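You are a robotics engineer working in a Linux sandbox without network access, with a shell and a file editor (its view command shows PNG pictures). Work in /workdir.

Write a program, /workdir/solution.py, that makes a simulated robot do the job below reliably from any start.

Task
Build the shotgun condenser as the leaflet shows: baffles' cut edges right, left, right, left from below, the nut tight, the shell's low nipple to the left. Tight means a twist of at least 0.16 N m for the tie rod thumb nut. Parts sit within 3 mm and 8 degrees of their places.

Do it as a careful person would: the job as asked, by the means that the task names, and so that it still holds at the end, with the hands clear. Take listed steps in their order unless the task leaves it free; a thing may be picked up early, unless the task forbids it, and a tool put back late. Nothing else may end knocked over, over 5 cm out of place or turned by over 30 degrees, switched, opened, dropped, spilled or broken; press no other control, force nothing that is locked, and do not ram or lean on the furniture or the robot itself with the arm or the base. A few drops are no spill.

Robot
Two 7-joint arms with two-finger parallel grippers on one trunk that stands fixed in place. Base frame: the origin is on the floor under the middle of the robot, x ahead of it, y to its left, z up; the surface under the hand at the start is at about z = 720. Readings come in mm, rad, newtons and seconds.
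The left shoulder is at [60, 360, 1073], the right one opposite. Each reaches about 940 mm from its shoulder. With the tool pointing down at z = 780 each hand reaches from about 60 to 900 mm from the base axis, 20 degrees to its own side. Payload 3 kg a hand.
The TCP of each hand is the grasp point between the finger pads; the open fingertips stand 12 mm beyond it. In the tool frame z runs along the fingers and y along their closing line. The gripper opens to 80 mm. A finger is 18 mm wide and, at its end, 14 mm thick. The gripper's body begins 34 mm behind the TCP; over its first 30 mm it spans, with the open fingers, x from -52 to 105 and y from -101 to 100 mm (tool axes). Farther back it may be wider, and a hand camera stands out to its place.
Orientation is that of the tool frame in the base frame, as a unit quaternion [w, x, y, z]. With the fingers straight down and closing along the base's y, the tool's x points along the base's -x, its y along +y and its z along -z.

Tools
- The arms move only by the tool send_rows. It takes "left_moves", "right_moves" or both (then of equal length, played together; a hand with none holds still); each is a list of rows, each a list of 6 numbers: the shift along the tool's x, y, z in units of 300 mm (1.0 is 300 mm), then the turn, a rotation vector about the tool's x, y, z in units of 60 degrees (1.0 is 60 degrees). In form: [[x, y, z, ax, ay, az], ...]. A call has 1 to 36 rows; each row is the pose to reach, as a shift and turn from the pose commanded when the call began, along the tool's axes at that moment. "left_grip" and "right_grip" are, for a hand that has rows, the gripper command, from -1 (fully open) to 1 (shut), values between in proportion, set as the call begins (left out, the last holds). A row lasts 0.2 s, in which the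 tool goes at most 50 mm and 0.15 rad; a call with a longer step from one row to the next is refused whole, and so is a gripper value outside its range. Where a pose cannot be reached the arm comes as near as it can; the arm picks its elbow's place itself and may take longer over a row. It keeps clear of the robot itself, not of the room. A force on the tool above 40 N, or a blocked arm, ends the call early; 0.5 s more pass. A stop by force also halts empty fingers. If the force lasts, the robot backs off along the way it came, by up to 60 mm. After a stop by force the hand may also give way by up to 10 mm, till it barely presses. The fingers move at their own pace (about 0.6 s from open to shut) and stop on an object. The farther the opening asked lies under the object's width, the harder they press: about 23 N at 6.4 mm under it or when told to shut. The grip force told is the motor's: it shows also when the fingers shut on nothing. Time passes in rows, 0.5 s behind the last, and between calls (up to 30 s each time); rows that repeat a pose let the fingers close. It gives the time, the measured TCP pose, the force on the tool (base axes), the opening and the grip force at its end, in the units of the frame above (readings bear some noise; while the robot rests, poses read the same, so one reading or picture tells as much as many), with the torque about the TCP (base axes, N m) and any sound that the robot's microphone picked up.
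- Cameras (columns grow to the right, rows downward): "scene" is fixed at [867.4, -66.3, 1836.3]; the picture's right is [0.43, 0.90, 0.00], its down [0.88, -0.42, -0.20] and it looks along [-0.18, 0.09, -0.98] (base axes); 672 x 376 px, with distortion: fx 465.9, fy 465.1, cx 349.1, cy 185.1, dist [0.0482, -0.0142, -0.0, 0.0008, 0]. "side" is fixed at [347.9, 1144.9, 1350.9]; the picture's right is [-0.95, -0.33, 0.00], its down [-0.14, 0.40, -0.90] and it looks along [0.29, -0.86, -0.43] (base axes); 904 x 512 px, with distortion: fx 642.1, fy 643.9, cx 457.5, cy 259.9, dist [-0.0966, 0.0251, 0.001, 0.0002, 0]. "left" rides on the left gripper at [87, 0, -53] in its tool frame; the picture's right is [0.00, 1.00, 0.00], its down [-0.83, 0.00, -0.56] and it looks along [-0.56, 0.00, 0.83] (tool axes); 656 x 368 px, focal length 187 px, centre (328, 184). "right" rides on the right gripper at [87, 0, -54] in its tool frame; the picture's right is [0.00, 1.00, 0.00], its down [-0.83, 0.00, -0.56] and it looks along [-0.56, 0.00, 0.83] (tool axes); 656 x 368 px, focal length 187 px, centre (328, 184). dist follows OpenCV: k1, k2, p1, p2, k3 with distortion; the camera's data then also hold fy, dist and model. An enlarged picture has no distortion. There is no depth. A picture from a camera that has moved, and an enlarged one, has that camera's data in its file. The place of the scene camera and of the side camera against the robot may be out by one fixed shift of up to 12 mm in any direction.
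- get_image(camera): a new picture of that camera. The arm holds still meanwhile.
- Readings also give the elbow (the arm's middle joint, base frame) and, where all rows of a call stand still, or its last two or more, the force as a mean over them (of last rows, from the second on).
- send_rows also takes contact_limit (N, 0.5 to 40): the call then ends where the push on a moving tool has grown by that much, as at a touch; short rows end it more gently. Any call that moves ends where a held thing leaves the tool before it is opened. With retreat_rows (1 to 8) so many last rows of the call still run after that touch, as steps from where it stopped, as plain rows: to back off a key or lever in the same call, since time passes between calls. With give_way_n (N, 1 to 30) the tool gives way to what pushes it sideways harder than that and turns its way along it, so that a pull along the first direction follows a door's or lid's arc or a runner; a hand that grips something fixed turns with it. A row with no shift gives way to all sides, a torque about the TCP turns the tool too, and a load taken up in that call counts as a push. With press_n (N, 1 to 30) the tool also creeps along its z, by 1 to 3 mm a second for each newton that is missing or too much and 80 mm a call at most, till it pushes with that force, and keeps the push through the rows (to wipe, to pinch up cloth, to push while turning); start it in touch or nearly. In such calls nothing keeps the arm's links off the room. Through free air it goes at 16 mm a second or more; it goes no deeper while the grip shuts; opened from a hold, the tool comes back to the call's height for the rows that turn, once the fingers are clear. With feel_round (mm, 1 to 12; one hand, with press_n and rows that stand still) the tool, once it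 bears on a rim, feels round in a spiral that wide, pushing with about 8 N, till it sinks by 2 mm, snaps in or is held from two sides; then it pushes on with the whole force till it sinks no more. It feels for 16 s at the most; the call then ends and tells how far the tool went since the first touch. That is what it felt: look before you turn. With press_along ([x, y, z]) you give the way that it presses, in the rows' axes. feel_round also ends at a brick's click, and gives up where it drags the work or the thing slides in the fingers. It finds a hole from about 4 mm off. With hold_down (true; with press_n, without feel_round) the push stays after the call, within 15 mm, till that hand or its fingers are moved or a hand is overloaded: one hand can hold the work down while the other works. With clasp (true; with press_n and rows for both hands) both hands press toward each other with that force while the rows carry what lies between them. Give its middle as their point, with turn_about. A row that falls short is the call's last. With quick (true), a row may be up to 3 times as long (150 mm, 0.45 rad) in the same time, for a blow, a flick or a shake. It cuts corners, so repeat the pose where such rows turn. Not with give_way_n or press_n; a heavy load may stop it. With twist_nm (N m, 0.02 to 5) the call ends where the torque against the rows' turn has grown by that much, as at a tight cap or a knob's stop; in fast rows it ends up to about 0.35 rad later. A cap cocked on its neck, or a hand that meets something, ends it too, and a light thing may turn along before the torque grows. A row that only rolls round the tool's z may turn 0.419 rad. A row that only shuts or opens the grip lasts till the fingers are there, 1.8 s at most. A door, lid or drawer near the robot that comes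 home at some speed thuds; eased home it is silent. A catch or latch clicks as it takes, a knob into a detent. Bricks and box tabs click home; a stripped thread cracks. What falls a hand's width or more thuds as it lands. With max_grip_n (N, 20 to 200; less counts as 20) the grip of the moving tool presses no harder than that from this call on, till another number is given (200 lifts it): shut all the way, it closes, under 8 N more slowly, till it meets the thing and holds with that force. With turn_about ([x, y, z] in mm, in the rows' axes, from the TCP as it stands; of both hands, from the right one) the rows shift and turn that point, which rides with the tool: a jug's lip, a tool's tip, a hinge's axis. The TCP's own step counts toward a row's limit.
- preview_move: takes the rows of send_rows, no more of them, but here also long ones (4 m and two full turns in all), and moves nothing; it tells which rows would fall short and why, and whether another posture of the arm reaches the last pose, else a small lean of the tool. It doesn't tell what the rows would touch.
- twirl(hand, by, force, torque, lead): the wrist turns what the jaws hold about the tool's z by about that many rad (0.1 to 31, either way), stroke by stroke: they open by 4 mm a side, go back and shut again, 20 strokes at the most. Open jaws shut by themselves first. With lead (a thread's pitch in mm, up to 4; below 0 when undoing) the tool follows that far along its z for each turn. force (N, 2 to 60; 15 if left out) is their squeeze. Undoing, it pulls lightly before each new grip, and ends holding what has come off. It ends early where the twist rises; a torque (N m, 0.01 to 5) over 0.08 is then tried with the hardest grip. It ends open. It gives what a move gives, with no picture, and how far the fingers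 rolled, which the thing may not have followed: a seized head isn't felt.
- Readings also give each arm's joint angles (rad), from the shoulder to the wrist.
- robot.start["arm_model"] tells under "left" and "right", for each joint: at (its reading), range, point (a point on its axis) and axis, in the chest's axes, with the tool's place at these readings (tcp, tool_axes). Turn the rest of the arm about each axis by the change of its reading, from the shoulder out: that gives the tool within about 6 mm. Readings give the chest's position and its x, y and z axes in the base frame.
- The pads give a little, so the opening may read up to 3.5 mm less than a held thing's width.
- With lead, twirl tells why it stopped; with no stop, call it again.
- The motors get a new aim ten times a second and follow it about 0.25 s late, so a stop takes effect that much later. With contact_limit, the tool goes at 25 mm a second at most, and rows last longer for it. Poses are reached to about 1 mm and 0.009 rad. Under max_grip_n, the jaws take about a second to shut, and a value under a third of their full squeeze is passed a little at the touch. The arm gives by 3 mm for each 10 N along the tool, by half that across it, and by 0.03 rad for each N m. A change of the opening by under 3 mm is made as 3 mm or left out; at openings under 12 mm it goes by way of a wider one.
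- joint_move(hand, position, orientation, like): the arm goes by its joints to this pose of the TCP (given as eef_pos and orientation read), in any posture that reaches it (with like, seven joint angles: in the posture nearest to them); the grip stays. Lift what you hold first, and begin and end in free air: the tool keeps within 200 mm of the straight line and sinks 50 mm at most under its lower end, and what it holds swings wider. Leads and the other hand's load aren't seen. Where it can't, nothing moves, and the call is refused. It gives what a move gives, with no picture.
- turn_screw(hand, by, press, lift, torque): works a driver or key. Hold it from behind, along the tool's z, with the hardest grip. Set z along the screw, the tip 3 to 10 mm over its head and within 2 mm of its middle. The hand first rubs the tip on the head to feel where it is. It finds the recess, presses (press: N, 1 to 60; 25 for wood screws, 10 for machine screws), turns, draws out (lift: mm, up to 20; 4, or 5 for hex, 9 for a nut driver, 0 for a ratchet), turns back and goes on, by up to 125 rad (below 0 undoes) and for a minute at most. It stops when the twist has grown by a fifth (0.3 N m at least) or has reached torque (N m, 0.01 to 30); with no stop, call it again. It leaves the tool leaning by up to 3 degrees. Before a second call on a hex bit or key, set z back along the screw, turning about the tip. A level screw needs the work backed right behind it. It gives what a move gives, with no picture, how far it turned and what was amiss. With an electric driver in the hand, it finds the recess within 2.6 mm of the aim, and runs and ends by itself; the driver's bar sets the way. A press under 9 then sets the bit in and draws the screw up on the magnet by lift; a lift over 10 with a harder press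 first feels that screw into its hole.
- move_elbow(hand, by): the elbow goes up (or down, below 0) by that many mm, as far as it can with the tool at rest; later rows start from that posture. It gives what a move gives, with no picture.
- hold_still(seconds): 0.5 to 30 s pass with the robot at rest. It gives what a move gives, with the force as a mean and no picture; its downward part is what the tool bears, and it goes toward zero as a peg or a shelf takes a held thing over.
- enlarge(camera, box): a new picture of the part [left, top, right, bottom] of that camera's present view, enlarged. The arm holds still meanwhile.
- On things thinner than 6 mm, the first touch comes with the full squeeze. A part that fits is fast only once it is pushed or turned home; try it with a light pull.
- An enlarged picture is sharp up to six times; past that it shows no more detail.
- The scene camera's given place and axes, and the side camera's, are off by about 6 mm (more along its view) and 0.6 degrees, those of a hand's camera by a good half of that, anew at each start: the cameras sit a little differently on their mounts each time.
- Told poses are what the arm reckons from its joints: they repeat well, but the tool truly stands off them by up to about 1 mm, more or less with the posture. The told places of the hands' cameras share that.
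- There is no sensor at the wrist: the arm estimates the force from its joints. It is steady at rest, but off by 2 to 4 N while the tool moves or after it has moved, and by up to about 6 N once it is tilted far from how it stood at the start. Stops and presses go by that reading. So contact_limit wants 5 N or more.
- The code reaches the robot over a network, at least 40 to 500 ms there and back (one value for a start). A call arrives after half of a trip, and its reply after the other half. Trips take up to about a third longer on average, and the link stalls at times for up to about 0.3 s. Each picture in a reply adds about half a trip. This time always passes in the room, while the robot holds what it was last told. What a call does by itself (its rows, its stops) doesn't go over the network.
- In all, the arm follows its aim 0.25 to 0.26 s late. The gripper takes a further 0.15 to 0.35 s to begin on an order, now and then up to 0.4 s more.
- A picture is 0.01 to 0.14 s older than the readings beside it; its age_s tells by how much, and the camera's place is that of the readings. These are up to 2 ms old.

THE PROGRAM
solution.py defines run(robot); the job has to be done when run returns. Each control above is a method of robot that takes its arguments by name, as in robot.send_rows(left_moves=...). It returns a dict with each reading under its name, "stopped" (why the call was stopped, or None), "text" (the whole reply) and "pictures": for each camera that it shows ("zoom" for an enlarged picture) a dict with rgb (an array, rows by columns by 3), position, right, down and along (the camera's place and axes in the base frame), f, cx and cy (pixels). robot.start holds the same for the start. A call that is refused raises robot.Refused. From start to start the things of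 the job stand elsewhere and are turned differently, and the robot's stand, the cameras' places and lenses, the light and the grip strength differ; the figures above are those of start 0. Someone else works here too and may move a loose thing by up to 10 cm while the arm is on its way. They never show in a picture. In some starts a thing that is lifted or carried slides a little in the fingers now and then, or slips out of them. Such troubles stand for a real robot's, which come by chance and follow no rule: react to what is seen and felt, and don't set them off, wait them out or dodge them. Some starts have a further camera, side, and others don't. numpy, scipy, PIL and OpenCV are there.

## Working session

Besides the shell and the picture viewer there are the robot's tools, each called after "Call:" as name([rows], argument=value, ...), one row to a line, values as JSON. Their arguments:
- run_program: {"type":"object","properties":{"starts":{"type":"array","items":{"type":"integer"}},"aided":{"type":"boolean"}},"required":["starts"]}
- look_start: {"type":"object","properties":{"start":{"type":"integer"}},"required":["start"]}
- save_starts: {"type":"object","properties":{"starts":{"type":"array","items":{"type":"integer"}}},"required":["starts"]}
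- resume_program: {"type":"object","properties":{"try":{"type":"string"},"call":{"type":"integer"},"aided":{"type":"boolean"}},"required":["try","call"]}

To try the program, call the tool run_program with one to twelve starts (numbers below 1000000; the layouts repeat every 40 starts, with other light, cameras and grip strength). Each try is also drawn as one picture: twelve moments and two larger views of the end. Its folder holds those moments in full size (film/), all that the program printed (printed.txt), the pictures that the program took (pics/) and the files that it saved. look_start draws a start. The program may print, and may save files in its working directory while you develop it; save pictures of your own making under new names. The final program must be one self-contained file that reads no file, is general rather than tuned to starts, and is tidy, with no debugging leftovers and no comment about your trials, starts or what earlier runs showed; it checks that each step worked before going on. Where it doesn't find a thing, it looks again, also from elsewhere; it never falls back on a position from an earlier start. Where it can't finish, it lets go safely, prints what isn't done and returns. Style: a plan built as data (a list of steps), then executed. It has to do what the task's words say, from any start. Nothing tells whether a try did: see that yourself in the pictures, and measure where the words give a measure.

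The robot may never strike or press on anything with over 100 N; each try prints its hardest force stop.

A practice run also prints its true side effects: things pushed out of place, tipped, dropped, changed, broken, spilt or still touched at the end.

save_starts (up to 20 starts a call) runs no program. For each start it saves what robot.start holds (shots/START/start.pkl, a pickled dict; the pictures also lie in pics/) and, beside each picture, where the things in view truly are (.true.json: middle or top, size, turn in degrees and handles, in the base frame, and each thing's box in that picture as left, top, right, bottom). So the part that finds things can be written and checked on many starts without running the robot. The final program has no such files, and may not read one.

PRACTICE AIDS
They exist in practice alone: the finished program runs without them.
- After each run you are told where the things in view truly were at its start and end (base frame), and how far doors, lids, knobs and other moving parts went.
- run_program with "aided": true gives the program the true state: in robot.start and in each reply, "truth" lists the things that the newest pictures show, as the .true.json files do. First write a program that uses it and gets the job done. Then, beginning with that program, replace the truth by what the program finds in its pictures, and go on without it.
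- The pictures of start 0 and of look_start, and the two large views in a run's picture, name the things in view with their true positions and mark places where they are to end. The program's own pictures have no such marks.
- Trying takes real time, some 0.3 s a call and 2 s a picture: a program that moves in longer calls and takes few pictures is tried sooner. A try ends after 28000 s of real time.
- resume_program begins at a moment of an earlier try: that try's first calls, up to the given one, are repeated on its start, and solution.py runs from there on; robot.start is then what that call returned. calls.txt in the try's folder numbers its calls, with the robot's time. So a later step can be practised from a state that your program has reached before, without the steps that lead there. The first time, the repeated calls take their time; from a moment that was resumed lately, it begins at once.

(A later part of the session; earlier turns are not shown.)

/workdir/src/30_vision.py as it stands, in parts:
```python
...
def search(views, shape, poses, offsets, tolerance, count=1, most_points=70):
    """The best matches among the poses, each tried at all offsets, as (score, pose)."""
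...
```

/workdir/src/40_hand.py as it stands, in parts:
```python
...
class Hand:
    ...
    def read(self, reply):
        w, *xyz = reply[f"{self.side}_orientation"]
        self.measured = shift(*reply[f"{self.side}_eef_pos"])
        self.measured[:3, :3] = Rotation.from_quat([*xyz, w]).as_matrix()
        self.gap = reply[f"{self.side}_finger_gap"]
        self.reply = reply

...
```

```bash
cd /workdir && cat src/20_kit.py src/35_finding.py
```

```text
# ---------------------------------------------------------------- the kit
# A part's origin is the middle of its underside as built. The station's origin is where the
# tie rod's axis meets the mat's top.

HOLES = [(11, 11), (11, -11), (-11, -11), (-11, 11)]
TABLE_Z, PLATE_Z, FLANGE_Z, SEAT_Z, PLUG_Z, ROD_TIP_Z = -12.0, 16.0, 22.0, 36.0, 48.0, 151.5
FLANGE_RADIUS, PLUG_RADIUS = 42.0, 25.0
TUBE_LENGTH, SHELL_LENGTH, SPACER_HEIGHT, BAFFLE_THICKNESS, SHEET_THICKNESS = 103.0, 103.1, 15.0, 2.5, 6.0
TUBE_TOP_Z, CUT_Y = SEAT_Z + TUBE_LENGTH, 13.5
MAT_X, MAT_Y, PLATE_X, PLATE_Y = (-171, 131), (-422, 422), (-60, 60), (-90, 90)
TUBE_PEGS = [(80, y) for y in (180, 240, 300, 360)]
BAFFLE_PINS = [(0, y) for y in (135, 215, 295, 375)]
SPACER_PEGS = [(-80, y) for y in (165, 215, 265, 315, 365)]
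SHEET_PIN, NUT_PEG, SHELL_DISC = (-60, -190), (-60, -290), (65, -220)
PIN_SEAT_Z = 12.0
EASEL_FOOT_X, EASEL_Y, EASEL_LEAN = (165, 280), (70, 700), 30.0


def base_shape():
    shape = Shape().box(PLATE_X, PLATE_Y, (0, PLATE_Z))
    corners = [(-59.3, -89.3), (59.3, -89.3), (59.3, 89.3), (-59.3, 89.3)]
    for a, b in zip(corners, corners[1:] + corners[:1]):
        shape.line((*a, PLATE_Z), (*b, PLATE_Z))
    for z0, z1, radius in ((PLATE_Z, FLANGE_Z, FLANGE_RADIUS), (FLANGE_Z, SEAT_Z, 28.5), (SEAT_Z, PLUG_Z, PLUG_RADIUS)):
        shape.barrel(z0, z1, radius).ring(radius, z0).ring(radius, z1)
    for hole in HOLES:
        shape.ring(7.45, PLUG_Z, shift(*hole))
    return shape.barrel(0, FLANGE_Z, FLANGE_RADIUS - 0.5, outlined=False).barrel(PLUG_Z, ROD_TIP_Z, 2.42)


def tube_shape():
    shape = Shape().barrel(0, TUBE_LENGTH, 6.35, bevel=1.5)
    return shape.ring(5.85, 0).ring(5.85, TUBE_LENGTH).ring(5.35, TUBE_LENGTH)


def tube_tops_shape():
    shape = Shape()
    for hole in HOLES:
        shape.ring(5.85, 0, shift(*hole)).ring(5.35, 0, shift(*hole))
    return shape


def spacer_shape():
    shape = Shape().barrel(0, SPACER_HEIGHT, 7.2)
    for z in (0, SPACER_HEIGHT):
        shape.ring(7.2, z).ring(3.85, z)
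    return shape


def baffle_shape():
    top = BAFFLE_THICKNESS
    shape = Shape().barrel(0, top, 24.85, outlined=False).ring(24.85, 0).ring(24.85, top).ring(3.55, top)
    for hole in HOLES:
        shape.ring(7.27, top, shift(*hole))
    shape.keep_edges(lambda points: points[:, 1] < CUT_Y - 0.5)
    shape.cloud = shape.cloud[shape.cloud[:, 1] < CUT_Y]
    return shape.line((-4.2, CUT_Y, top), (4.2, CUT_Y, top))


def sheet_shape():
    top = SHEET_THICKNESS
    shape = Shape().barrel(0, top, 24.85, outlined=False).ring(24.85, 0).ring(24.85, top).ring(3.9, top)
    for hole in HOLES:
        shape.ring(7.65, top, shift(*hole))
    return shape


def nut_shape():
    shape = Shape().barrel(0, 5, 7.5, outlined=False).barrel(5, 14.2, 11.7).barrel(13, 15, 10.7, outlined=False)
    for radius, z in ((2.9, 0), (3.7, 0), (7.5, 0), (7.5, 5), (11.7, 5.1), (10.72, 15), (2.9, 15)):
        shape.ring(radius, z)
    return shape


def shell_shape(nipples=True):
    """The low nipple points along +y."""
    shape = Shape().barrel(0, SHELL_LENGTH, 27, bevel=0.3).ring(26.85, 0).ring(26.85, SHELL_LENGTH)
    for z, side in ((29.8, 1), (SHELL_LENGTH - 29.8, -1)) if nipples else ():
        on = shift(z=z) @ turn(X, -90 * side)
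        shape.barrel(28, 45.3, 6.35, on=on).barrel(45.3, 52.3, 7.25, 5.65, on=on)
        shape.ring(7.25, 45.3, on).ring(5.65, 52.3, on)
    return shape


def cone_shape():
    shape = Shape().barrel(0, 17.9, 28.5).barrel(17.9, 48, 25.8, 11.3).barrel(48, 68.1, 11.3)
    return shape.ring(28.5, 0).ring(28.5, 17.9).ring(11.3, 48).ring(11.3, 68.1).ring(10.07, 68.1)


def fixtures_shape():
    """The table and its neighbour, and the mat with its pegs."""
    shape = Shape().box((-800, 800), (-1200, 1200), (TABLE_Z - 60, TABLE_Z), spacing=None)
    shape.box((-800, 800), (590, 1200), (TABLE_Z - 60, 15), spacing=None)
    shape.box(MAT_X, MAT_Y, (TABLE_Z - 60, 0), spacing=None)
    posts = ([(p, 5.2, 25) for p in TUBE_PEGS] + [(p, 2.6, 8) for p in SPACER_PEGS]
             + [(p, 9, PIN_SEAT_Z) for p in BAFFLE_PINS + [SHEET_PIN]]
             + [(p, 2.6, 19) for p in BAFFLE_PINS + [SHEET_PIN]] + [(NUT_PEG, 2.2, 5), (SHELL_DISC, 23, 6)])
    for place, radius, height in posts:
        shape.barrel(0, height, radius, on=shift(*place))
    return shape


def easel_shape(parts):
    """The room that the leaflet's easel may take, as near as the parts in front of it allow."""
    points = np.concatenate([part.cloud for part in parts] + [np.zeros((0, 3))])
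    x, _, z = points[points[:, 1] > EASEL_Y[0]].T
    foot = np.clip((x - (z - TABLE_Z) * np.tan(np.radians(EASEL_LEAN))).max(initial=0), *EASEL_FOOT_X)
    return Shape().box((0, 30), EASEL_Y, (0, 300), on=shift(foot, 0, TABLE_Z) @ turn(Y, EASEL_LEAN), spacing=None)


@functools.lru_cache(maxsize=None)
def finger_shape(opening):
    """The fingers in the tool's frame."""
    shape = Shape()
    for side in (-1, 1):
        inner = side * opening / 2
        shape.box((-9, 9), (inner, inner + side * 14), (-7, 12), spacing=6)
        shape.box((-10, 10), (inner + side * 6, inner + side * 21), (-16, -7), spacing=10)
        shape.box((-11, 11), (inner + side * 3, inner + side * 27), (-34, -16), spacing=10)
    return shape


def palm_shape():
    """The gripper's body, its camera and the wrist in the tool's frame, with some room to spare."""
    return (Shape().box((-25, 25), (-105, 105), (-105, -31)).box((-59, 35), (-27, 27), (-105, -48))
            .box((22, 117), (-23, 23), (-120, -52)).box((-65, 65), (-65, 65), (-270, -105), spacing=60))


def snag_shape(opening):
    """Where something must be that has stopped the fingertips."""
    shape = Shape()
    for side in (-1, 1):
        shape.box((-9, 9), (side * opening / 2, side * (opening / 2 + 14)), (12, 16))
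    return shape


BASE, TUBE_TOPS, PALM = base_shape(), tube_tops_shape(), palm_shape()
GROUND = BASE.joined(fixtures_shape())


def resting(shape, pose):
    """The pose, raised or lowered till the shape's lowest point is on the mat's level."""
    return raised(pose, -apply(pose, shape.cloud)[:, 2].min())


@dataclass(eq=False)
class Kind:
    """A kind of part: how it looks, how it can lie and how it can be held."""
    name: str
    shape: Shape
    height: float
    width: float                    # between the fingers
    grips: tuple                    # where on its axis the pads can take it; the first is for building it in
    attitudes: dict                 # for each tilt in which it can rest, the yaws that look different
    tolerance: float                # the step in which it is searched for
    sure: float = 0.62              # the evidence that shows it to be there
    lean: float = 18.0              # how far from level it may be let go, and still settle
    homes: tuple = ()               # its poses on the kit's pegs
    period: int = 0                 # the turn about its axis that leaves it the same; 0 for any
    flip: np.ndarray = None         # the axis of a half turn with which it may as well be built in
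    spins: tuple = tuple(range(0, 360, 15))     # the tool's yaws at which it can be held
    plain: Shape = None             # its shape without the features on its side
    brass: bool = False             # else it is copper

    @property
    def middle(self):
        return self.height / 2 * Z

    @property
    def body(self):
        return self.plain or self.shape

    @property
    def is_flat(self):
        return self.height < self.width / 4

    @property
    def is_long(self):
        return self.height > 50

    def rests(self, tilts):
        """Its poses on the mat's level, with its middle over the origin."""
        return [resting(self.shape, turn(Z, yaw) @ turn(Y, tilt) @ shift(*-self.middle))
                for tilt in tilts for yaw in self.attitudes[tilt]]


TUBE = Kind("tube", tube_shape(), TUBE_LENGTH, 12.7, (97, 70, 51.5), {0: [0], 90: range(0, 180, 6)}, 2.0, lean=0,
            flip=X, homes=tuple(shift(*peg) for peg in TUBE_PEGS))
SPACER = Kind("spacer", spacer_shape(), SPACER_HEIGHT, 14.4, (10,), {0: [0], 90: range(0, 180, 15)}, 1.2,
              sure=0.66, flip=X, brass=True)
BAFFLE = Kind("baffle", baffle_shape(), BAFFLE_THICKNESS, 49.7, (1,), {0: range(0, 360, 15)}, 1.5, period=360, flip=Y,
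              homes=tuple(shift(*pin, PIN_SEAT_Z) @ turn(Z, 180 * k) for k, pin in enumerate(BAFFLE_PINS)),
              spins=(75, 90, 105, 255, 270, 285))
SHEET = Kind("tube sheet", sheet_shape(), SHEET_THICKNESS, 49.7, (4,), {0: range(0, 90, 15)}, 1.5, period=90, flip=X,
             homes=(shift(*SHEET_PIN, PIN_SEAT_Z),), brass=True)
NUT = Kind("thumb nut", nut_shape(), 15.0, 23.0, (10,), {0: [0], 180: [0], 90: range(0, 360, 20)}, 1.2, brass=True)
SHELL = Kind("shell", shell_shape(), SHELL_LENGTH, 54.4, (95, 51.5, 9), {0: [0], 90: range(-90, 90, 6)}, 2.0,
             sure=0.5, lean=9, period=360, plain=shell_shape(nipples=False))
CONE = Kind("cone", cone_shape(), 68.0, 22.6, (60,), {0: [0], 16: range(0, 360, 45), 109: range(0, 360, 15)}, 2.0)


@dataclass(eq=False)
class Part:
    kind: Kind
    pose: np.ndarray

    @property
    def middle(self):
        return apply(self.pose, self.kind.middle)

    @property
    def cloud(self):
        return apply(self.pose, self.kind.shape.cloud)

    @property
    def tilt(self):
        return angle_between(self.pose[:3, 2], Z)

    @property
    def lies(self):
        return 45 < self.tilt < 135

    @property
    def ground_gap(self):
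        return GROUND.solids.distance(np.vstack([self.cloud, self.pose[:3, 3]]))

    @property
    def is_propped(self):
        """Whether it is a flat part that may have something under it."""
        return self.kind.is_flat and (self.tilt > 4 or self.ground_gap > 2)

    def bears(self, other):
        """Whether the other part lies on this one."""
        relative = [inverse(raised(self.pose, height)) @ other.pose for height in (3, 6, 9)]
        return (other.middle[2] > self.middle[2] + 2
                and any(self.kind.shape.clearance(other.kind.shape, pose) < -1 for pose in relative))

    def poses(self):
        """Its pose, and the same turned over where that makes no difference."""
        if self.kind.flip is None:
            return [self.pose]
        return [self.pose, self.pose @ about(self.kind.middle, turn(self.kind.flip, 180))]


def with_parts(shape, parts):
    return functools.reduce(lambda whole, part: whole.joined(part.kind.shape, part.pose), parts, shape)
# ---------------------------------------------------------------- finding parts

LEVELS = (TABLE_Z, 0.0, 6.0, PIN_SEAT_Z, PLATE_Z, FLANGE_Z, PLUG_Z)
LEVEL_FIT, FREE_FIT = (3, 3, 0.3, 0, 0, 8), (3, 3, 3, 8, 8, 8)
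FIRM_HOLD, LOOSE_HOLD = (0.5, 0.5, 0.5, 0.4, 0.4, 1.5), (4, 1, 4, 0.7, 8, 4)


def credit(view, part):
    """A weight for a match, small where much of it is hidden or where a lying part has the wrong colour."""
    body = 0.2 * part.middle + 0.8 * part.cloud
    pixels = view.project(body)
    columns, rows = pixels[view.shows(pixels) & ~view.blockers.hide(body, view.eye)].astype(int).T
    red, green, blue = view.image[rows, columns].T
    tinted = green > 1.53 * blue + 5 if part.kind.brass else (red > 1.3 * blue) | (red > np.maximum(248, blue + 15))
    return min(1.0, 2.5 * len(red) / len(body)) * (min(1.0, 3 * tinted.sum() / max(len(red), 1)) if part.lies else 1.0)


def evidence(view, part):
    """How surely the picture shows the part, from about 0 to 1; neither its ends nor its sides are enough."""
    body, pose = part.kind.body, part.pose
    whole, shown = (view.samples(body, pose, 2.0, blocked) for blocked in (False, True))
    score = min(quality([view], body, pose), float(view.support(*shown, np.zeros((1, 3)), 0.25)[0]))
    return score * min(1.0, len(shown[0]) / (0.55 * len(whole[0]) + 1)) * credit(view, part)


def best_of(view, parts):
    return max(((evidence(view, part), part) for part in parts), key=lambda match: match[0], default=(0.0, None))


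def borne(view, part):
    """The part, slid along the line of sight onto each top that can bear it."""
    sight = part.middle - view.eye
    for level in LEVELS:
        moved = Part(part.kind, shift(*sight * (level - part.cloud[:, 2].min()) / sight[2]) @ part.pose)
        foot = np.array([[*moved.middle[:2], level]])
        if GROUND.solids.distance(moved.cloud) > -4 and GROUND.solids.distance(foot) < 3.5:
            yield moved


def spun(view, part, span=180):
    """The part, turned about its axis if its side features then match better."""
    shape = part.kind.shape
    if part.kind.plain is None:
        return part
    spins = [part.pose @ turn(Z, angle) for angle in range(-span, span + 1, 2)]
    rough = sorted(spins, key=lambda pose: -view.agreement(shape, pose, np.zeros((1, 3)), 0.8, 999)[0])
    fits = [refine([view], shape, pose, (0, 0, 0, 0, 0, 5), reach=1.5) for pose in (part.pose, *rough[:4])]
    return Part(part.kind, max(fits, key=lambda pose: quality([view], shape, pose)))


def fitted(view, part, spread):
    kind = part.kind
    return Part(kind, refine([view], kind.body, part.pose, spread, shift(*part.middle), 1.5 * kind.tolerance))


def centred(view, part):
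    """The part, slid and swung a little on its level to where it matches best."""
    kind = part.kind
    swings = [0] if not part.lies else np.arange(-4.5, 5, 1.5) if kind.is_long else range(-90, 90, 6)
    poses = [about(part.middle, turn(Z, swing)) @ part.pose for swing in swings]
    offsets = grid(kind.tolerance / 2, 4 * kind.tolerance, 4 * kind.tolerance)
    return Part(kind, search([view], kind.body, poses, offsets, kind.tolerance / 2)[0][1])


def levelled(view, rough):
    """The best fit on a level top near a rough pose, as (evidence, part)."""
    starts = [centred(view, part) for part in borne(view, centred(view, rough))] or [rough]
    start_of = {twin: start for start in starts for twin in look_alikes(fitted(view, start, LEVEL_FIT))}
    score, best = best_of(view, start_of)
    return score, Part(rough.kind, raised(best.pose, (start_of[best].pose - best.pose)[2, 3]))


def leanings(view, part):
    """Rough matches of the part, tipped and lifted in the ways that change its picture least."""
    kind, sight = part.kind, unit(view.eye - part.middle)
    across = unit(np.cross(sight, part.pose[:3, 2]))
    poses = [about(part.middle, turn(apply(turn(sight, heading), across), angle)) @ part.pose
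             for heading in range(0, 360, 30) for angle in (6, 12, 19, 27, 36)]
    sideways = grid(kind.tolerance / 2, 2 * kind.tolerance, 2 * kind.tolerance)
    offsets = np.concatenate([sideways + depth * sight for depth in range(-12, 25, 4)])
    return [Part(kind, pose) for _, pose in search([view], kind.body, poses, offsets, kind.tolerance / 2)[:3]]


def look_alikes(part):
    """The part, and for a baffle the turns that leave its holes where they are."""
    turns = (0, 90, 180, 270) if part.kind is BAFFLE else (0,)
    return [Part(part.kind, part.pose @ turn(Z, angle)) for angle in turns]


def settled(view, rough, thorough=False):
    """The best fit near a rough pose, as (evidence, part): on a level top, or else propped up by something."""
    score, level = levelled(view, rough)
    sprawls = rough.kind.is_flat or (rough.lies and rough.kind.is_long)
    starts = [level] + (leanings(view, level) if thorough and sprawls and 0.2 < score < 0.8 else [])
    fits = [fitted(view, fitted(view, start, FREE_FIT), FREE_FIT) for start in starts]
    fits = [fit for fit in fits if -4 < GROUND.solids.distance(fit.cloud) < (15 if sprawls else 2.5)]
    free_score, free = best_of(view, [twin for fit in fits for twin in look_alikes(fit)])
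    return (free_score, free) if free_score > score + 0.15 else (score, level)


def ground_level(places):
    """The height of the base, the mat or the table."""
    def within(xs, ys):
        return ((places > (xs[0], ys[0])) & (places < (xs[1], ys[1]))).all(1)

    radii = np.hypot(*places.T)
    return np.select([radii < PLUG_RADIUS, radii < FLANGE_RADIUS, within(PLATE_X, PLATE_Y), within(MAT_X, MAT_Y)],
                     [PLUG_Z, FLANGE_Z, PLATE_Z, 0.0], TABLE_Z)


def pieces(middle, half, largest):
    """The middles of equal pieces of an area, and their half size."""
    counts = np.ceil(np.divide(half, largest)).astype(int)
    size = np.divide(half, counts)
    return [middle + (2 * np.array(k) + 1) * size - half for k in np.ndindex(*counts)], size


def leads(view, kind, middle, half, tilts, level=None):
    """Matches of a kind of part in an area, as (evidence, part)."""
    places, size = pieces(middle, half, 50)
    matches = []
    for place in places:
        offsets = grid(kind.tolerance, *size + kind.tolerance)
        offsets[:, 2] = ground_level(offsets[:, :2] + place) if level is None else level
        poses = [shift(*place) @ rest for rest in kind.rests(tilts)]
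        matches += search([view], kind.body, poses, offsets, kind.tolerance, count=4)
    distinct = []
    for part in [Part(kind, pose) for score, pose in sorted(matches, key=lambda m: -m[0])[:200] if score > 0.2]:
        if len(distinct) < 8 and all(np.linalg.norm(part.middle - other.middle) > 6 for other in distinct):
            distinct += [part] if credit(view, part) > 0.75 else []
    return [settled(view, part) for part in distinct]


def identified(view, part):
    """The best fit where a part is thought to be, as (evidence, part); if that is poor, in each attitude."""
    kind = part.kind
    score, seen = settled(view, part, thorough=True)
    for tilt in kind.attitudes if score < 0.75 else ():
        for other in leads(view, kind, part.middle[:2], (10, 10), [tilt], part.cloud[:, 2].min()):
            if other[0] > score + 0.05:
                score, seen = other
    return score, spun(view, seen)


def in_fingers(view, part, tool):
    """The best fit of a held part, as (quality, part); it may have slid or tipped between the pads."""
    kind, shape = part.kind, part.kind.body

    def weight(pose):
        """Small for a flat part seen edge on, which fits any straight line."""
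        facing = abs(unit(view.eye - pose[:3, 3]) @ pose[:3, 2])
        return np.sqrt(min(1.0, facing / 0.3)) if kind.is_flat else 1.0

    pivot = tool @ shift(z=4)
    tips = np.arange(-60, 60.1, np.clip(150 / kind.height, 1.5, 3))
    poses = [pivot @ turn(Y, tip) @ inverse(pivot) @ part.pose for tip in tips]
    matches = search([view], shape, poses, grid(1.0, 10, 0, 14) @ tool[:3, :3].T, 1.0, most_points=120)
    slid = sorted(matches, key=lambda match: -match[0] * weight(match[1]))[:3]
    trials = [(1.0, part.pose, FIRM_HOLD), (0.96, part.pose, LOOSE_HOLD)]
    trials += [(0.87, pose, LOOSE_HOLD) for _, pose in slid]
    fits = [(odds, refine([view], shape, pose, spread, pivot)) for odds, pose, spread in trials]
    note("fits", *[f"{quality([view], shape, f):.2f}{show(inverse(pivot) @ f @ inverse(part.pose) @ pivot)}" for _, f in fits[:3]])  #dev
    best = max(fits, key=lambda fit: fit[0] * quality([view], shape, fit[1]) * weight(fit[1]))[1]
    return quality([view], shape, best), spun(view, Part(kind, best), 16)


def bundle_twist(view, base):
    """How far the tubes' tops are turned about the rod, as (quality, angle)."""
    poses = [base @ shift(z=TUBE_TOP_Z) @ turn(Z, angle) for angle in np.arange(-18, 18.1, 1.5)]
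    rough = search([view], TUBE_TOPS, poses, grid(0.5, 2.5, 2.5), 0.5, most_points=999)[0][1]
    pose = refine([view], TUBE_TOPS, rough, (1, 1, 0.05, 0, 0, 2), reach=0.8)
    return quality([view], TUBE_TOPS, pose), rotation_of(inverse(base) @ pose)[2]
```

```bash
cd /workdir && cat src/50_holds.py src/dev_log.py nn.sh; ls runs | tail -40
```

```text
# ---------------------------------------------------------------- choosing how to hold a part

END_PITCHES = (0, 8, 16, 26, 36, 45, 55, 62, 70)
SIDE_PITCHES = (45, 55, 64, 73, 82, 90, 98, 107, 116, 125, 135, 145)
# How far beside the pads' middle and beyond the TCP the part's axis may lie, with a cost for each.
BITES = [(1.5 * abs(side) + cost, side, bite) for side in (0, 3, -3, 5.5, -5.5)
         for bite, cost in ((4, 0), (7, 4), (9.5, 14))] + [(40, 0, 11.9)]
HEADROOM, RELEASE_GAP, SHOVE_GAP = 14.0, 6.0, 8.0


@functools.lru_cache(maxsize=None)
def hand_shape(opening):
    return finger_shape(opening).joined(PALM)


@functools.lru_cache(maxsize=None)
def hold_pose(height, pitch, side, bite):
    """The tool's pose when its pads take a part's axis at that height."""
    return shift(z=height) @ tool_turn(0, pitch) @ shift(-side, 0, -bite)


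def lowest_point(tool):
    return apply(tool, hand_shape(40).cloud)[:, 2].min()


def overhead(tool, top, kind=None, hold=None):
    """The tool's pose raised till the hand and what it holds pass over the given top."""
    lowest = lowest_point(tool)
    if hold is not None:
        lowest = min(lowest, apply(tool @ inverse(hold), kind.shape.cloud)[:, 2].min())
    return raised(tool, max(0.0, top + HEADROOM - lowest))


def cheapest(options, work_out, bound=np.inf):
    """The best of (cost, option) pairs, where work_out gives an option's further cost and its result."""
    best = None
    for cost, option in sorted(options, key=lambda pair: pair[0]):
        if cost >= bound:
            break
        further, result = work_out(option)
        if cost + further < bound:
            bound, best = cost + further, result
    return (np.inf, None) if best is None else (bound, best)


def crowding(room, tool, opening):
    """A cost for how near the hand comes to other things on its way down to a pose."""
    gap = 3.0
    if room.solids.distance(apply(tool, hand_shape(round(opening)).cloud[::7])) < 0.8:
        return np.inf
    for height in (0, 12, 40):
        gap = min(gap, room.clearance(hand_shape(round(opening)), raised(tool, height)))
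        if gap < 0.8:
            return np.inf
    return 10 * (3 - gap)


def turning(hand, tool):
    return abs(wrap(tool_angles(tool)[0] - hand.heading(tool[:3, 3]))) / 25


@dataclass(eq=False)
class Drop:
    """A way of letting go of a part."""
    target: object
    hold: np.ndarray                # the hold for which it was chosen
    pose: np.ndarray                # the part's pose as it is let go
    rest: np.ndarray                # the pose in which it is then to stay
    run: float                      # how far above its release it may first meet something
    on_touch: bool                  # whether it is pushed down till it bears

    @property
    def tool(self):
        return self.pose @ self.hold

    def with_hold(self, hold):
        """The same for a hold that differs only by a turn about the part's axis."""
        change = self.hold @ inverse(hold)
        return replace(self, hold=hold, pose=self.pose @ change, rest=self.rest @ change)


@dataclass(eq=False)
class Seat:
    """A part's place in the condenser; the heights are those of its underside."""
    pose: np.ndarray
    entry: float                    # where it first meets something
    releases: tuple                 # where it may be let go, the best first; from above its seat it slides down
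    steepest: float = 50.0          # the most that the tool may be pitched
    yaws: tuple = tuple(range(0, 360, 15))
    over_tubes: bool = False
    final, lying, play = True, False, 1.0

    def drops(self, kind, hold):
        if angle_between(hold[:3, 2], -Z) > self.steepest:
            return
        spins = range(0, 360, kind.period) if kind.period else np.subtract(self.yaws, tool_angles(hold)[0])
        for rank, height in enumerate(self.releases):
            for rest in [self.pose @ turn(Z, spin) for spin in spins]:
                pose = raised(rest, height - rest[2, 3])
                yield 6 * rank, Drop(self, hold, pose, rest, self.entry - height, height <= rest[2, 3])

    def aftermath(self, hand, room, part):
        return 0.0


@dataclass(eq=False)
class Stand:
    """A place on the mat where a part can be stood up or laid down, to be taken anew."""
    pose: np.ndarray
    lying: bool
    final, over_tubes, play = False, False, 2.5

    def drops(self, kind, hold):
        def tilted(angle):
            return resting(kind.shape, turn(Y, angle) @ turn(Z, -tool_angles(hold)[0]) @ shift(*-kind.middle))

        tilts = [side * tilt for tilt in kind.attitudes if 45 < tilt < 135 for side in (1, -1)] if self.lying else [0]
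        for tilt, lean in itertools.product(tilts, sorted({kind.lean * share for share in (0, 0.5, -0.5, 1, -1)})):
            pose, rest = tilted(tilt + lean), tilted(tilt)
            if lowest_point(pose @ hold) > 0.8:
                cost = abs(lean) + angle_between((pose @ hold)[:3, 2], -Z) / 4
                for place in [self.pose @ turn(Z, yaw) for yaw in range(0, 360, 30)]:
                    yield cost, Drop(self, hold, place @ pose, place @ rest, 0.0, True)

    def aftermath(self, hand, room, part):
        """A cost for taking the part again from here, by its top."""
        if room.solids.distance(part.cloud + 6 * Z) < 5.5:
            return np.inf
        if not self.lying:
            return 0.0
        tool = shift(*apply(part.pose, part.kind.grips[0] * Z)) @ tool_turn(bearing(part.pose[:2, 2]), -45)
        tool = raised(tool, max(0.0, 3 - lowest_point(tool)))
        if not hand.reaches(tool):
            return np.inf
        rolls_to_edge = abs(part.pose[1, 2])
        return crowding(room, tool, part.kind.width + 12) + turning(hand, tool) + 15 * rolls_to_edge


@dataclass(eq=False)
class Carry:
    hand: Hand
    part: Part
    hold: np.ndarray                # the tool's pose in the part's frame
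    opening: float
    drop: Drop                      # None for a part that is only to be set aside
    seat: Seat = None               # None for a part that is only to be cleared away
    twist: float = 0.0              # of the tubes that it is to go over
    mishaps: int = 0

    @property
    def pick(self):
        return self.part.pose @ self.hold


class Chooser:
    """Chooses holds with which a hand can take a part of one kind and bring it to one of the targets."""

    def __init__(self, hand, part, targets, room, top):
        self.hand, self.kind, self.origin, self.targets, self.top = hand, part.kind, part.middle, targets, top
        self.rooms = {target: room.near(target.pose[:3, 3], 330) for target in targets}
        self.known_drops = {}

    def reaches(self, tool, hold):
        return self.hand.reaches(tool) and self.hand.reaches(overhead(tool, self.top, self.kind, hold))

    def drop(self, hold):
        """The best way of letting go with this hold, as (cost, drop)."""
        def work_out(drop):
            if not self.reaches(drop.tool, hold):
                return np.inf, None
            room, eye = self.rooms[drop.target], (drop.tool @ self.hand.camera_in_tool)[:3, 3]
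            cost = crowding(room, drop.tool, self.kind.width + RELEASE_GAP)
            if cost < np.inf:
                cost += drop.target.aftermath(self.hand, room, Part(self.kind, drop.rest))
                cost += 25 * room.solids.hide(apply(drop.pose, self.kind.shape.cloud[::3]), eye).mean()
            return cost, drop

        options = []
        for target in self.targets:
            detour = 0.0 if target.final else np.linalg.norm(target.pose[:3, 3] - self.origin) / 20
            options += [(cost + detour + turning(self.hand, drop.tool), drop)
                        for cost, drop in target.drops(self.kind, hold)]
        return cheapest(options, work_out)

    def styles(self):
        """The holds about the part's x axis, with their costs: on its top, or for laying it down on its side."""
        lying = self.targets[0].lying
        heights, pitches = (self.kind.grips, SIDE_PITCHES) if lying else (self.kind.grips[:1], END_PITCHES)
        for height, pitch, (cost, side, bite) in itertools.product(heights, pitches, BITES):
            cost += abs(height - self.kind.height / 2) / 3 if lying else pitch
            for signed in {pitch, -pitch}:
                yield cost, (height, signed, side, bite)

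    def picks(self, part):
        """The holds that the hand can reach on the part as it lies, with their costs."""
        styles = list(self.styles())
        for pose in part.poses():
            level = bearing(pose[2, :2]) if np.hypot(*pose[2, :2]) > 0.1 and self.kind is not BAFFLE else 0.0
            for spin in np.add(self.kind.spins, level):
                spun_pose = pose @ turn(Z, spin)
                for cost, style in styles if abs(spun_pose[2, 1]) < 0.3 else ():
                    tool = spun_pose @ hold_pose(*style)
                    if tool[2, 2] < -0.6 and self.hand.reaches(tool):
                        lean = angle_between(tool[:3, 2], -Z) / 4 + 30 * abs(spun_pose[2, 1])
                        yield cost + lean + turning(self.hand, tool), (pose, spin, style)

    def carry(self, part, room, bound=np.inf):
        """The best way of taking the part from among the room's other things, as (cost, carry)."""
        kind, room = self.kind, room.near(part.middle, 330)

        def work_out(option):
            pose, spin, style = option
            hold = turn(Z, spin) @ hold_pose(*style)
            key = style, round(spin % kind.period, 1) if kind.period else 0
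            if self.known_drops.get(key, (0,))[0] == np.inf or not self.reaches(pose @ hold, hold):
                return np.inf, None
            gaps = [(0, kind.width + 12), (6, kind.width + 6)]
            cost, opening = cheapest(gaps, lambda gap: (crowding(room, pose @ hold, gap), gap))
            if opening is None or kind.shape.clearance(hand_shape(round(kind.width + 8)), hold) < 0:
                return np.inf, None
            if key not in self.known_drops:
                self.known_drops[key] = self.drop(hold)
            drop_cost, drop = self.known_drops[key]
            return cost + drop_cost, drop and Carry(self.hand, Part(kind, pose), hold, opening, drop.with_hold(hold))

        return cheapest(self.picks(part), work_out, bound)

    def grab(self, part, room, bound=np.inf):
        """The best rough hold across a part, just to set it aside, as (cost, carry)."""
        room, cloud = room.near(part.middle, 330), part.cloud
        deepest = max(cloud[:, 2].min() + 1, part.middle[2] - 12)

        def work_out(option):
            yaw, pitch, lift, margin = option
            tool = shift(*part.middle) @ tool_turn(yaw, pitch)
            across = apply(inverse(tool), cloud)[:, 1]
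            tool = tool @ shift(y=(across.min() + across.max()) / 2)
            tool = raised(tool, deepest + lift - apply(tool, finger_shape(40).cloud)[:, 2].min())
            hold, opening = inverse(part.pose) @ tool, np.ptp(across) + margin
            if opening > FULL_OPENING or not self.reaches(tool, hold) or part.kind.shape.clearance(PALM, hold) < 0:
                return np.inf, None
            cost = crowding(room, tool, opening) + turning(self.hand, tool) + np.ptp(across) / 4
            return cost, Carry(self.hand, Part(part.kind, part.pose), hold, opening, None)

        lifts = [lift for lift in (0, 2, 5, 9) if deepest + lift < cloud[:, 2].max() - 1]
        options = itertools.product(range(0, 360, 15), (0, 16, -16, 36, -36), lifts, (12, 6))
        return cheapest([(abs(o[1]) + 14 * o[2] - o[3], o) for o in options], work_out, bound)

    def shove(self, part, room):
        """The shortest push by shut fingers to where a part can be held, as (cost, (hand, pose, way))."""
        cloud, fist = part.cloud, hand_shape(0)

        def at_foot(place, yaw, pitch=0):
            tool = shift(*place) @ tool_turn(yaw, pitch)
            return raised(tool, cloud[:, 2].min() + 2 - lowest_point(tool))

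        @functools.lru_cache(maxsize=None)
        def stroke(heading):
            for length in range(20, 500, 20):
                way = apply(turn(Z, heading), length * X)
                if room.solids.distance(cloud + way + 2 * Z) < -2:
                    return None
                holds = [at_foot(part.middle + way, heading + yaw) for yaw in ((0,) if part.lies else (0, 90, -90))]
                if any(crowding(room, hold, part.kind.width + 10) < np.inf for hold in holds):
                    return way

        def work_out(option):
            heading, yaw, pitch, aside = option
            way = stroke(heading)
            if way is None:
                return np.inf, None
            tool = at_foot(part.middle + apply(turn(Z, heading), aside * Y), heading + yaw, pitch)
            tips = apply(tool, finger_shape(0).cloud)
            ahead = (tips[tips[:, 2] < cloud[:, 2].max() + 2] @ unit(way)).max() - (cloud @ unit(way)).min()
            first = shift(*-(ahead + SHOVE_GAP) * unit(way)) @ tool
            poses = [shift(*share * way) @ first for share in np.linspace(0, 1, 9)]
            if all(self.reaches(pose, None) and room.clearance(fist, pose) > 0.8 for pose in poses):
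                return np.linalg.norm(way) / 5 + turning(self.hand, first), (self.hand, first, way)
            return np.inf, None

        axis = bearing(part.pose[:2, 2]) if part.lies else 0.0
        swings = (0, 7, -7, 180, 187, 173) if part.lies else range(0, 360, 30)
        options = itertools.product(swings, (90, -90, 0, 180), (0, 12, -12, 16, 24, -24, 35),
                                    (0, 3.5, -3.5, 6, -6, 8.5, -8.5))
        return cheapest([(30 * bool(swing % 180) + abs(pitch) / 4 + 3 * abs(aside), (axis + swing, yaw, pitch, aside))
                         for swing, yaw, pitch, aside in options], work_out)
import pickle, time, re
SEEN = set()
np.set_printoptions(precision=2, suppress=True, linewidth=170)
LOG = []; NOTES = open("notes.txt", "w"); TAG = [""]; CLOCK = [0.0]; CALLS = [0]
def note(*a):
    print("%6.1f c%d p%d" % (CLOCK[0], CALLS[0], len(LOG) - 1), *[round(float(x), 2) if isinstance(x, (float, np.floating)) else '[' + ' '.join('%.2f' % y for y in x) + ']' if isinstance(x, np.ndarray) else x for x in a], file=NOTES, flush=True)
def show(p): return '[' + ' '.join('%.1f' % x for x in np.r_[p[:3, 3], rotation_of(p)]) + ']'
_look = Hand.look
def _logged(self, points, blockers, *a, **k):
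    v = _look(self, points, blockers, *a, **k)
    LOG.append(dict(tag=TAG[0], side=self.side, station=self.station, mount=self.mount, pose=self.pose, gap=self.gap, blockers=v.blockers.members, extra={}, count=len(self.tiles)))
    if len(self.tiles) > 1 and apart(told_pose(self.tiles[0]), told_pose(self.tiles[-1]))[0] > 0.45: note('TILES', self.tiles[0]['cy'] - self.tiles[1]['cy'], apart(told_pose(self.tiles[0]), told_pose(self.tiles[-1])))
    pickle.dump(LOG, open("log.pkl", "wb"))
    return v
Hand.look = _logged
class Spy:
    def __init__(s, r): s.r = r; s.start = r.start; s.Refused = r.Refused
    def __getattr__(s, n):
        f = getattr(s.r, n)
        def g(**k):
            r = f(**k); CALLS[0] += 1; CLOCK[0] = r.get("clock") or CLOCK[0]
            odd = [l for l in told(r) if re.sub(r"[-\d.]+", "", l)[:40] not in SEEN or "thud" in l]
            SEEN.update(re.sub(r"[-\d.]+", "", l)[:40] for l in odd)
            if odd: note("TOLD", n, [l[:150] for l in odd])
            if r.get("stopped"): note("STOP", n, r["stopped"][:70])
            return r
        return g

STATES = {}
T0 = time.time()
def save_state(job):
    note("wall", time.time() - T0, "cpu", time.process_time())
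    STATES[CALLS[0]] = dict(step=job.to_do[0].name, side=job.hand and job.hand.side, loose=[(p.kind.name, p.pose) for p in job.loose], built=[(p.kind.name, p.pose) for p in job.built],
        hands={k: dict(station=h.station, mount=h.mount, calibrated=h.calibrated, camera_in_tool=h.camera_in_tool) for k, h in job.hands.items()})
    pickle.dump(STATES, open("states.pkl", "wb")); pickle.dump(LOG, open("log.pkl", "wb"))

def told(r): return [l for l in r["text"].splitlines() if not l.startswith(("left", "right", "chest", "clock", "stops so far"))]
def note_choice(cost, part, c):
    d = c.drop
    note("choose", cost, c.hand.side, show(part.pose), "pick", tool_angles(c.pick).round(), "hold", c.hold[:3, 3].round(1), round(tool_angles(c.hold)[1]), "open", c.opening,
         *(("drop", tool_angles(d.tool).round(), d.pose[:3, 3].round(1), "seat" if d.target.final else "lying" if d.target.lying else "upright", round(angle_between(d.pose[:3, 2], Z))) if d else ("GRAB",)))
import random
RNG = random.Random(1); DEV = dict(inject=False, high=False, unwind=False)
def prepare(job):
    key = [round(x) for x in job.robot.start["left_eef_pos"] + job.robot.start["right_eef_pos"]] if isinstance(job.robot.start["left_eef_pos"], list) else [round(x) for x in np.r_[job.robot.start["left_eef_pos"], job.robot.start["right_eef_pos"]]]
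    for name in DEV: DEV[name] = any(np.abs(np.subtract(k, key)).max() <= 1 for k in KEYS.get(name, []))
    RNG.seed(sum(key) + KEYS.get("seed", 0)); note("DEV", DEV)
    if DEV["unwind"]:
        hand = job.hands["left"]; hand.move(hand.pose @ turn(Z, -100) @ turn(Y, 30)); hand.unwind()
DROPPED = set()
def inject(job, step):
    if not job.carry or not job.carry.drop: return
    if DEV["inject"] and step.name not in DROPPED and RNG.random() < (0.25 if step.kind in (SPACER, BAFFLE) else 0.45):
        DROPPED.add(step.name); job.hand.drop_row = RNG.randint(4, 20); return
    if not DEV["high"] or step.name in DROPPED or RNG.random() > (0.22 if step.kind in (TUBE, SPACER, BAFFLE) else 0.4): return
    DROPPED.add(step.name); hand = job.hand
    h, a, r = RNG.uniform(60, 180), RNG.uniform(0, 360), RNG.uniform(0, 30)
    start = hand.pose; end = shift(*apply(turn(Z, a), (r, 0, h))) @ start
    hand.move(*[raised(start, k) for k in (2, 5, 10, 18, 30, 55)], hand.within_reach(end))
    note("INJECT", step.name, h, job.held.middle)
    hand.grip(min(80, hand.gap + 4))
    raise Mishap("injected drop")
_move = Hand.move
def _dropping(self, *poses, step=45.0, **k):
    row, self.drop_row = getattr(self, "drop_row", None), None
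    if row is None: return _move(self, *poses, step=step, **k)
    steps = self.path([self.pose, *poses], step); row = min(row, len(steps) - 2)
    _move(self, *steps[:row - 2], step=step)
    _move(self, *steps[row - 2: row + 2], step=step, opening=self.gap + 5)
    note("INJECT row", row, "of", len(steps))
    raise Mishap("injected drop")
Hand.move = _dropping
_recover = Work.recover
def _noted(self):
    if self.carry: note("AT", self.held.middle.round(), "low", round(self.held.cloud[:, 2].min()))
    _recover(self)
Work.recover = _noted
#!/bin/bash
# nn.sh run from to
grep -v -e TILES -e ' base ' -e ' wall ' -e ' fits ' runs/$1/notes.txt | awk -v a="$2" -v b="$3" 'index($0,"STEP " a){p=1} b!="" && index($0,"STEP " b){p=0} p' | cut -c1-${4:-190}
013_start5
013_start6
013_start7
013_start8
014_start11
014_start12
014_start13
014_start14
014_start2
014_start3
014_start56
014_start57
014_start6
014_start7
014_start8
014_start9
015_start0
015_start1
015_start10
015_start14
015_start16
015_start2
015_start23
015_start3
015_start4
015_start6
015_start7
015_start8
016_start10
016_start15
016_start18
016_start2
016_start20
016_start22
016_start24
016_start25
016_start26
016_start27
016_start4
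016_start7
```

```bash
cd /workdir && cat > t43.py <<'EOF'
import re,glob,collections,sys
import numpy as np
rows=[]
for d in sorted(glob.glob('runs/01[3-9]_*')+glob.glob('runs/02*_*')):
    try: L=open(d+'/notes.txt').read().splitlines()
    except: continue
    step=None; cur=[]
    def flush(end):
        if cur: rows.append((d[5:],step,list(cur),end))
        cur.clear()
    for l in L:
        m=re.search(r' STEP (.*)',l)
        if m: flush('ok'); step=m.group(1); continue
        if 'MISHAP' in l and cur: flush(l.split('MISHAP')[1]); continue
        m=re.search(r' seat ([\d.]+)\[(.*?)\] ([\d.]+)\[(.*?)\]',l)
        if m:
            s=[float(m.group(1)),float(m.group(3))]; p=[np.array(m.group(2).split(),float),np.array(m.group(4).split(),float)]
            k=int(s[1]>s[0]+0.15)
            cur.append((s[k],p[k]))
by=collections.defaultdict(list)
for d,step,c,end in rows:
    kind=re.sub(r'[ ,]*\d.*','',step)
    best=c[-1] if c[-1][0]>0.45 else max(c,key=lambda x:x[0])
    by[kind].append((best[0],best[1],d,step,len(c),end))
for k,v in by.items():
    ok=[x for x in v if x[5]=='ok']
    s=np.array([x[0] for x in ok]); p=np.array([x[1] for x in ok])
    print(k,len(ok),'score pct',np.percentile(s,[0,1,5,25,50]).round(2),'dz',np.percentile(p[:,2],[0,1,5,50,95,99,100]).round(1),'xy max',np.abs(p[:,:2]).max().round(1),'rot',np.abs(p[:,3:]).max(0).round(1))
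    for x in v:
        if x[5]!='ok' or x[0]<0.55 or abs(x[1][2])>0.9 or x[4]>1: print('    ',x[2],x[3],x[0],x[1],x[4],x[5][:40])
EOF
python3 t43.py
```

```text
tube 185 score pct [0.62 0.7  0.8  0.84 0.86] dz [-0.4 -0.2 -0.1  0.2  0.4  0.5  0.6] xy max 0.5 rot [0.4 0.9 0. ]
     014_start3 tube 3 0.22 [-0.1  0.1 -0.6 -0.5  2.2  0.1] 2  the tube is not on its seat
     014_start7 tube 3 0.84 [-0.   0.1  0.5 -0.2  0.   0. ] 2 ok
     015_start3 tube 3 0.28 [ 0.1  0.2 -0.7 -0.2  1.9  0. ] 2  the tube is not on its seat
     016_start27 tube 3 0.23 [-0.  -0.  -0.7  0.1  0.1  0. ] 2  the tube is not on its seat
spacer 201 score pct [0.5  0.59 0.71 0.77 0.83] dz [-2.1 -2.  -0.7  0.   0.6  0.9  1.5] xy max 0.4 rot [1.4 0.9 0. ]
     013_start4 spacer 1 0.5 [-0.1  0.2  0.4 -0.7  0.4  0. ] 1 ok
     014_start9 spacer 2 0.77 [ 0.3  0.1  1.  -0.2 -0.1  0. ] 1 ok
     016_start2 spacer 2 0.85 [-0.2  0.  -2.  -0.2 -0.7  0. ] 1 ok
     016_start2 spacer 3 0.82 [-0.1  0.  -2.  -0.  -0.3 -0. ] 1 ok
     016_start2 spacer 4 0.88 [-0.2  0.1 -2.1 -0.2 -0.3 -0. ] 1 ok
     016_start7 spacer 4 0.78 [ 0.4  0.3  1.5 -0.1  0.1  0. ] 1 ok
baffle 166 score pct [0.36 0.62 0.66 0.74 0.79] dz [-3.  -2.5 -0.5 -0.   0.3  1.   5.4] xy max 1.2 rot [9.1 8.7 2.2]
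     013_start10 baffle 3, cut edge right 0.82 [ 0.4  0.   5.4 -9.1  8.7 -0.7] 2 ok
     015_start2 baffle 3, cut edge right 0.1 [-0.3 -0.6 -2.1  0.7  0.7 -2.2] 1  the baffle is not on its seat
     015_start7 baffle 1, cut edge right 0.25 [ 0.5  0.  -1.7 -0.1 -0.3  0.4] 3  the baffle is not on its seat
     016_start2 baffle 1, cut edge right 0.36 [ 0.1  0.3 -2.   0.2 -0.8 -0.3] 3 ok
     016_start2 baffle 2, cut edge left 0.84 [ 0.   0.3 -2.5 -0.4 -0.  -0.6] 3 ok
     016_start2 baffle 3, cut edge right 0.9 [ 0.   0.  -2.6  0.1 -0.1 -0.5] 3 ok
     016_start2 baffle 4, cut edge left 0.92 [ 0.1  0.1 -3.  -0.3  0.1 -1.1] 3 ok
     016_start25 baffle 1, cut edge right 0.78 [-0.  -0.1  0.1 -0.1  0.1  1.2] 2 ok
     016_start7 baffle 3, cut edge right 0.73 [ 0.   0.1  2.  -0.1  0.  -1. ] 1 ok
tube sheet 32 score pct [0.86 0.87 0.89 0.9  0.91] dz [-3.2 -2.5 -1.  -0.6 -0.2 -0.2 -0.2] xy max 0.7 rot [0.2 0.3 1.8]
     013_start5 tube sheet 0.92 [-0.5 -0.1 -1.   0.1 -0.1  0.1] 1 ok
     014_start6 tube sheet 0.07 [ 0.4  0.1 -1.5 -0.8  2.6 -2.7] 3  the tube sheet is not on its seat
     014_start7 tube sheet 0.1 [ 0.5 -0.4 -1.5 -3.4  2.3 -1.8] 3  the tube sheet is not on its seat
     015_start6 tube sheet 0.08 [ 0.3 -0.5 -1.2 -2.8 -1.  -2.1] 2  the tube sheet is not on its seat
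     016_start2 tube sheet 0.95 [ 0.3 -0.1 -3.2 -0.   0.1  0.5] 3 ok
     016_start24 tube sheet 0.89 [-0.3  0.3 -1.1  0.1 -0.1  0.1] 1 ok
thumb nut on the rod 32 score pct [0.7  0.71 0.73 0.74 0.76] dz [-1.  -1.  -0.9 -0.4 -0.1 -0.   0. ] xy max 0.5 rot [0.4 0.5 0. ]
     016_start24 thumb nut on the rod 0.78 [-0.1 -0.1 -1.  -0.1 -0.  -0. ] 1 ok
thumb nut tight 32 score pct [0.64 0.64 0.64 0.68 0.7 ] dz [-3.  -2.4 -1.  -0.2  0.2  0.3  0.3] xy max 0.6 rot [0.7 0.6 0. ]
     013_start0 thumb nut tight 0.74 [-0.2 -0.1 -0.1 -0.3 -0.2  0. ] 1  the nut is not tight on the tube sheet
     013_start0 thumb nut tight 0.68 [ 0.3 -0.2 -0.3  0.  -0.2 -0. ] 1  the nut is not tight on the tube sheet
     013_start0 thumb nut tight 0.7 [-0.1 -0.1 -0.1  0.1 -0.   0. ] 1  the nut is not tight on the tube sheet
     014_start57 thumb nut tight 0.74 [-0.1 -0.3 -0.4 -0.4 -0.1  0. ] 1  the nut is not tight on the tube sheet
     015_start23 thumb nut tight 0.7 [-0.1  0.  -0.2  0.1  0.1  0. ] 1  the nut is not tight on the tube sheet
     016_start2 thumb nut tight 0.74 [ 0.1 -0.  -3.   0.1  0.4 -0. ] 3 ok
     016_start20 thumb nut tight 0.71 [-0.1 -0.4 -1.2 -0.2  0.1  0. ] 1 ok
shell, low nipple left 32 score pct [0.48 0.55 0.73 0.77 0.79] dz [-0.8 -0.8 -0.6 -0.4 -0.2 -0.1 -0.1] xy max 0.6 rot [0.5 0.6 2.6]
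     013_start1 shell, low nipple left 0.48 [ 0.3 -0.6 -0.1 -0.1  0.1  0.7] 1 ok
     016_start2 shell, low nipple left 0.12 [-0.1  0.2  1.   0.1  0.1 -0.8] 3  the shell is not on its seat
```

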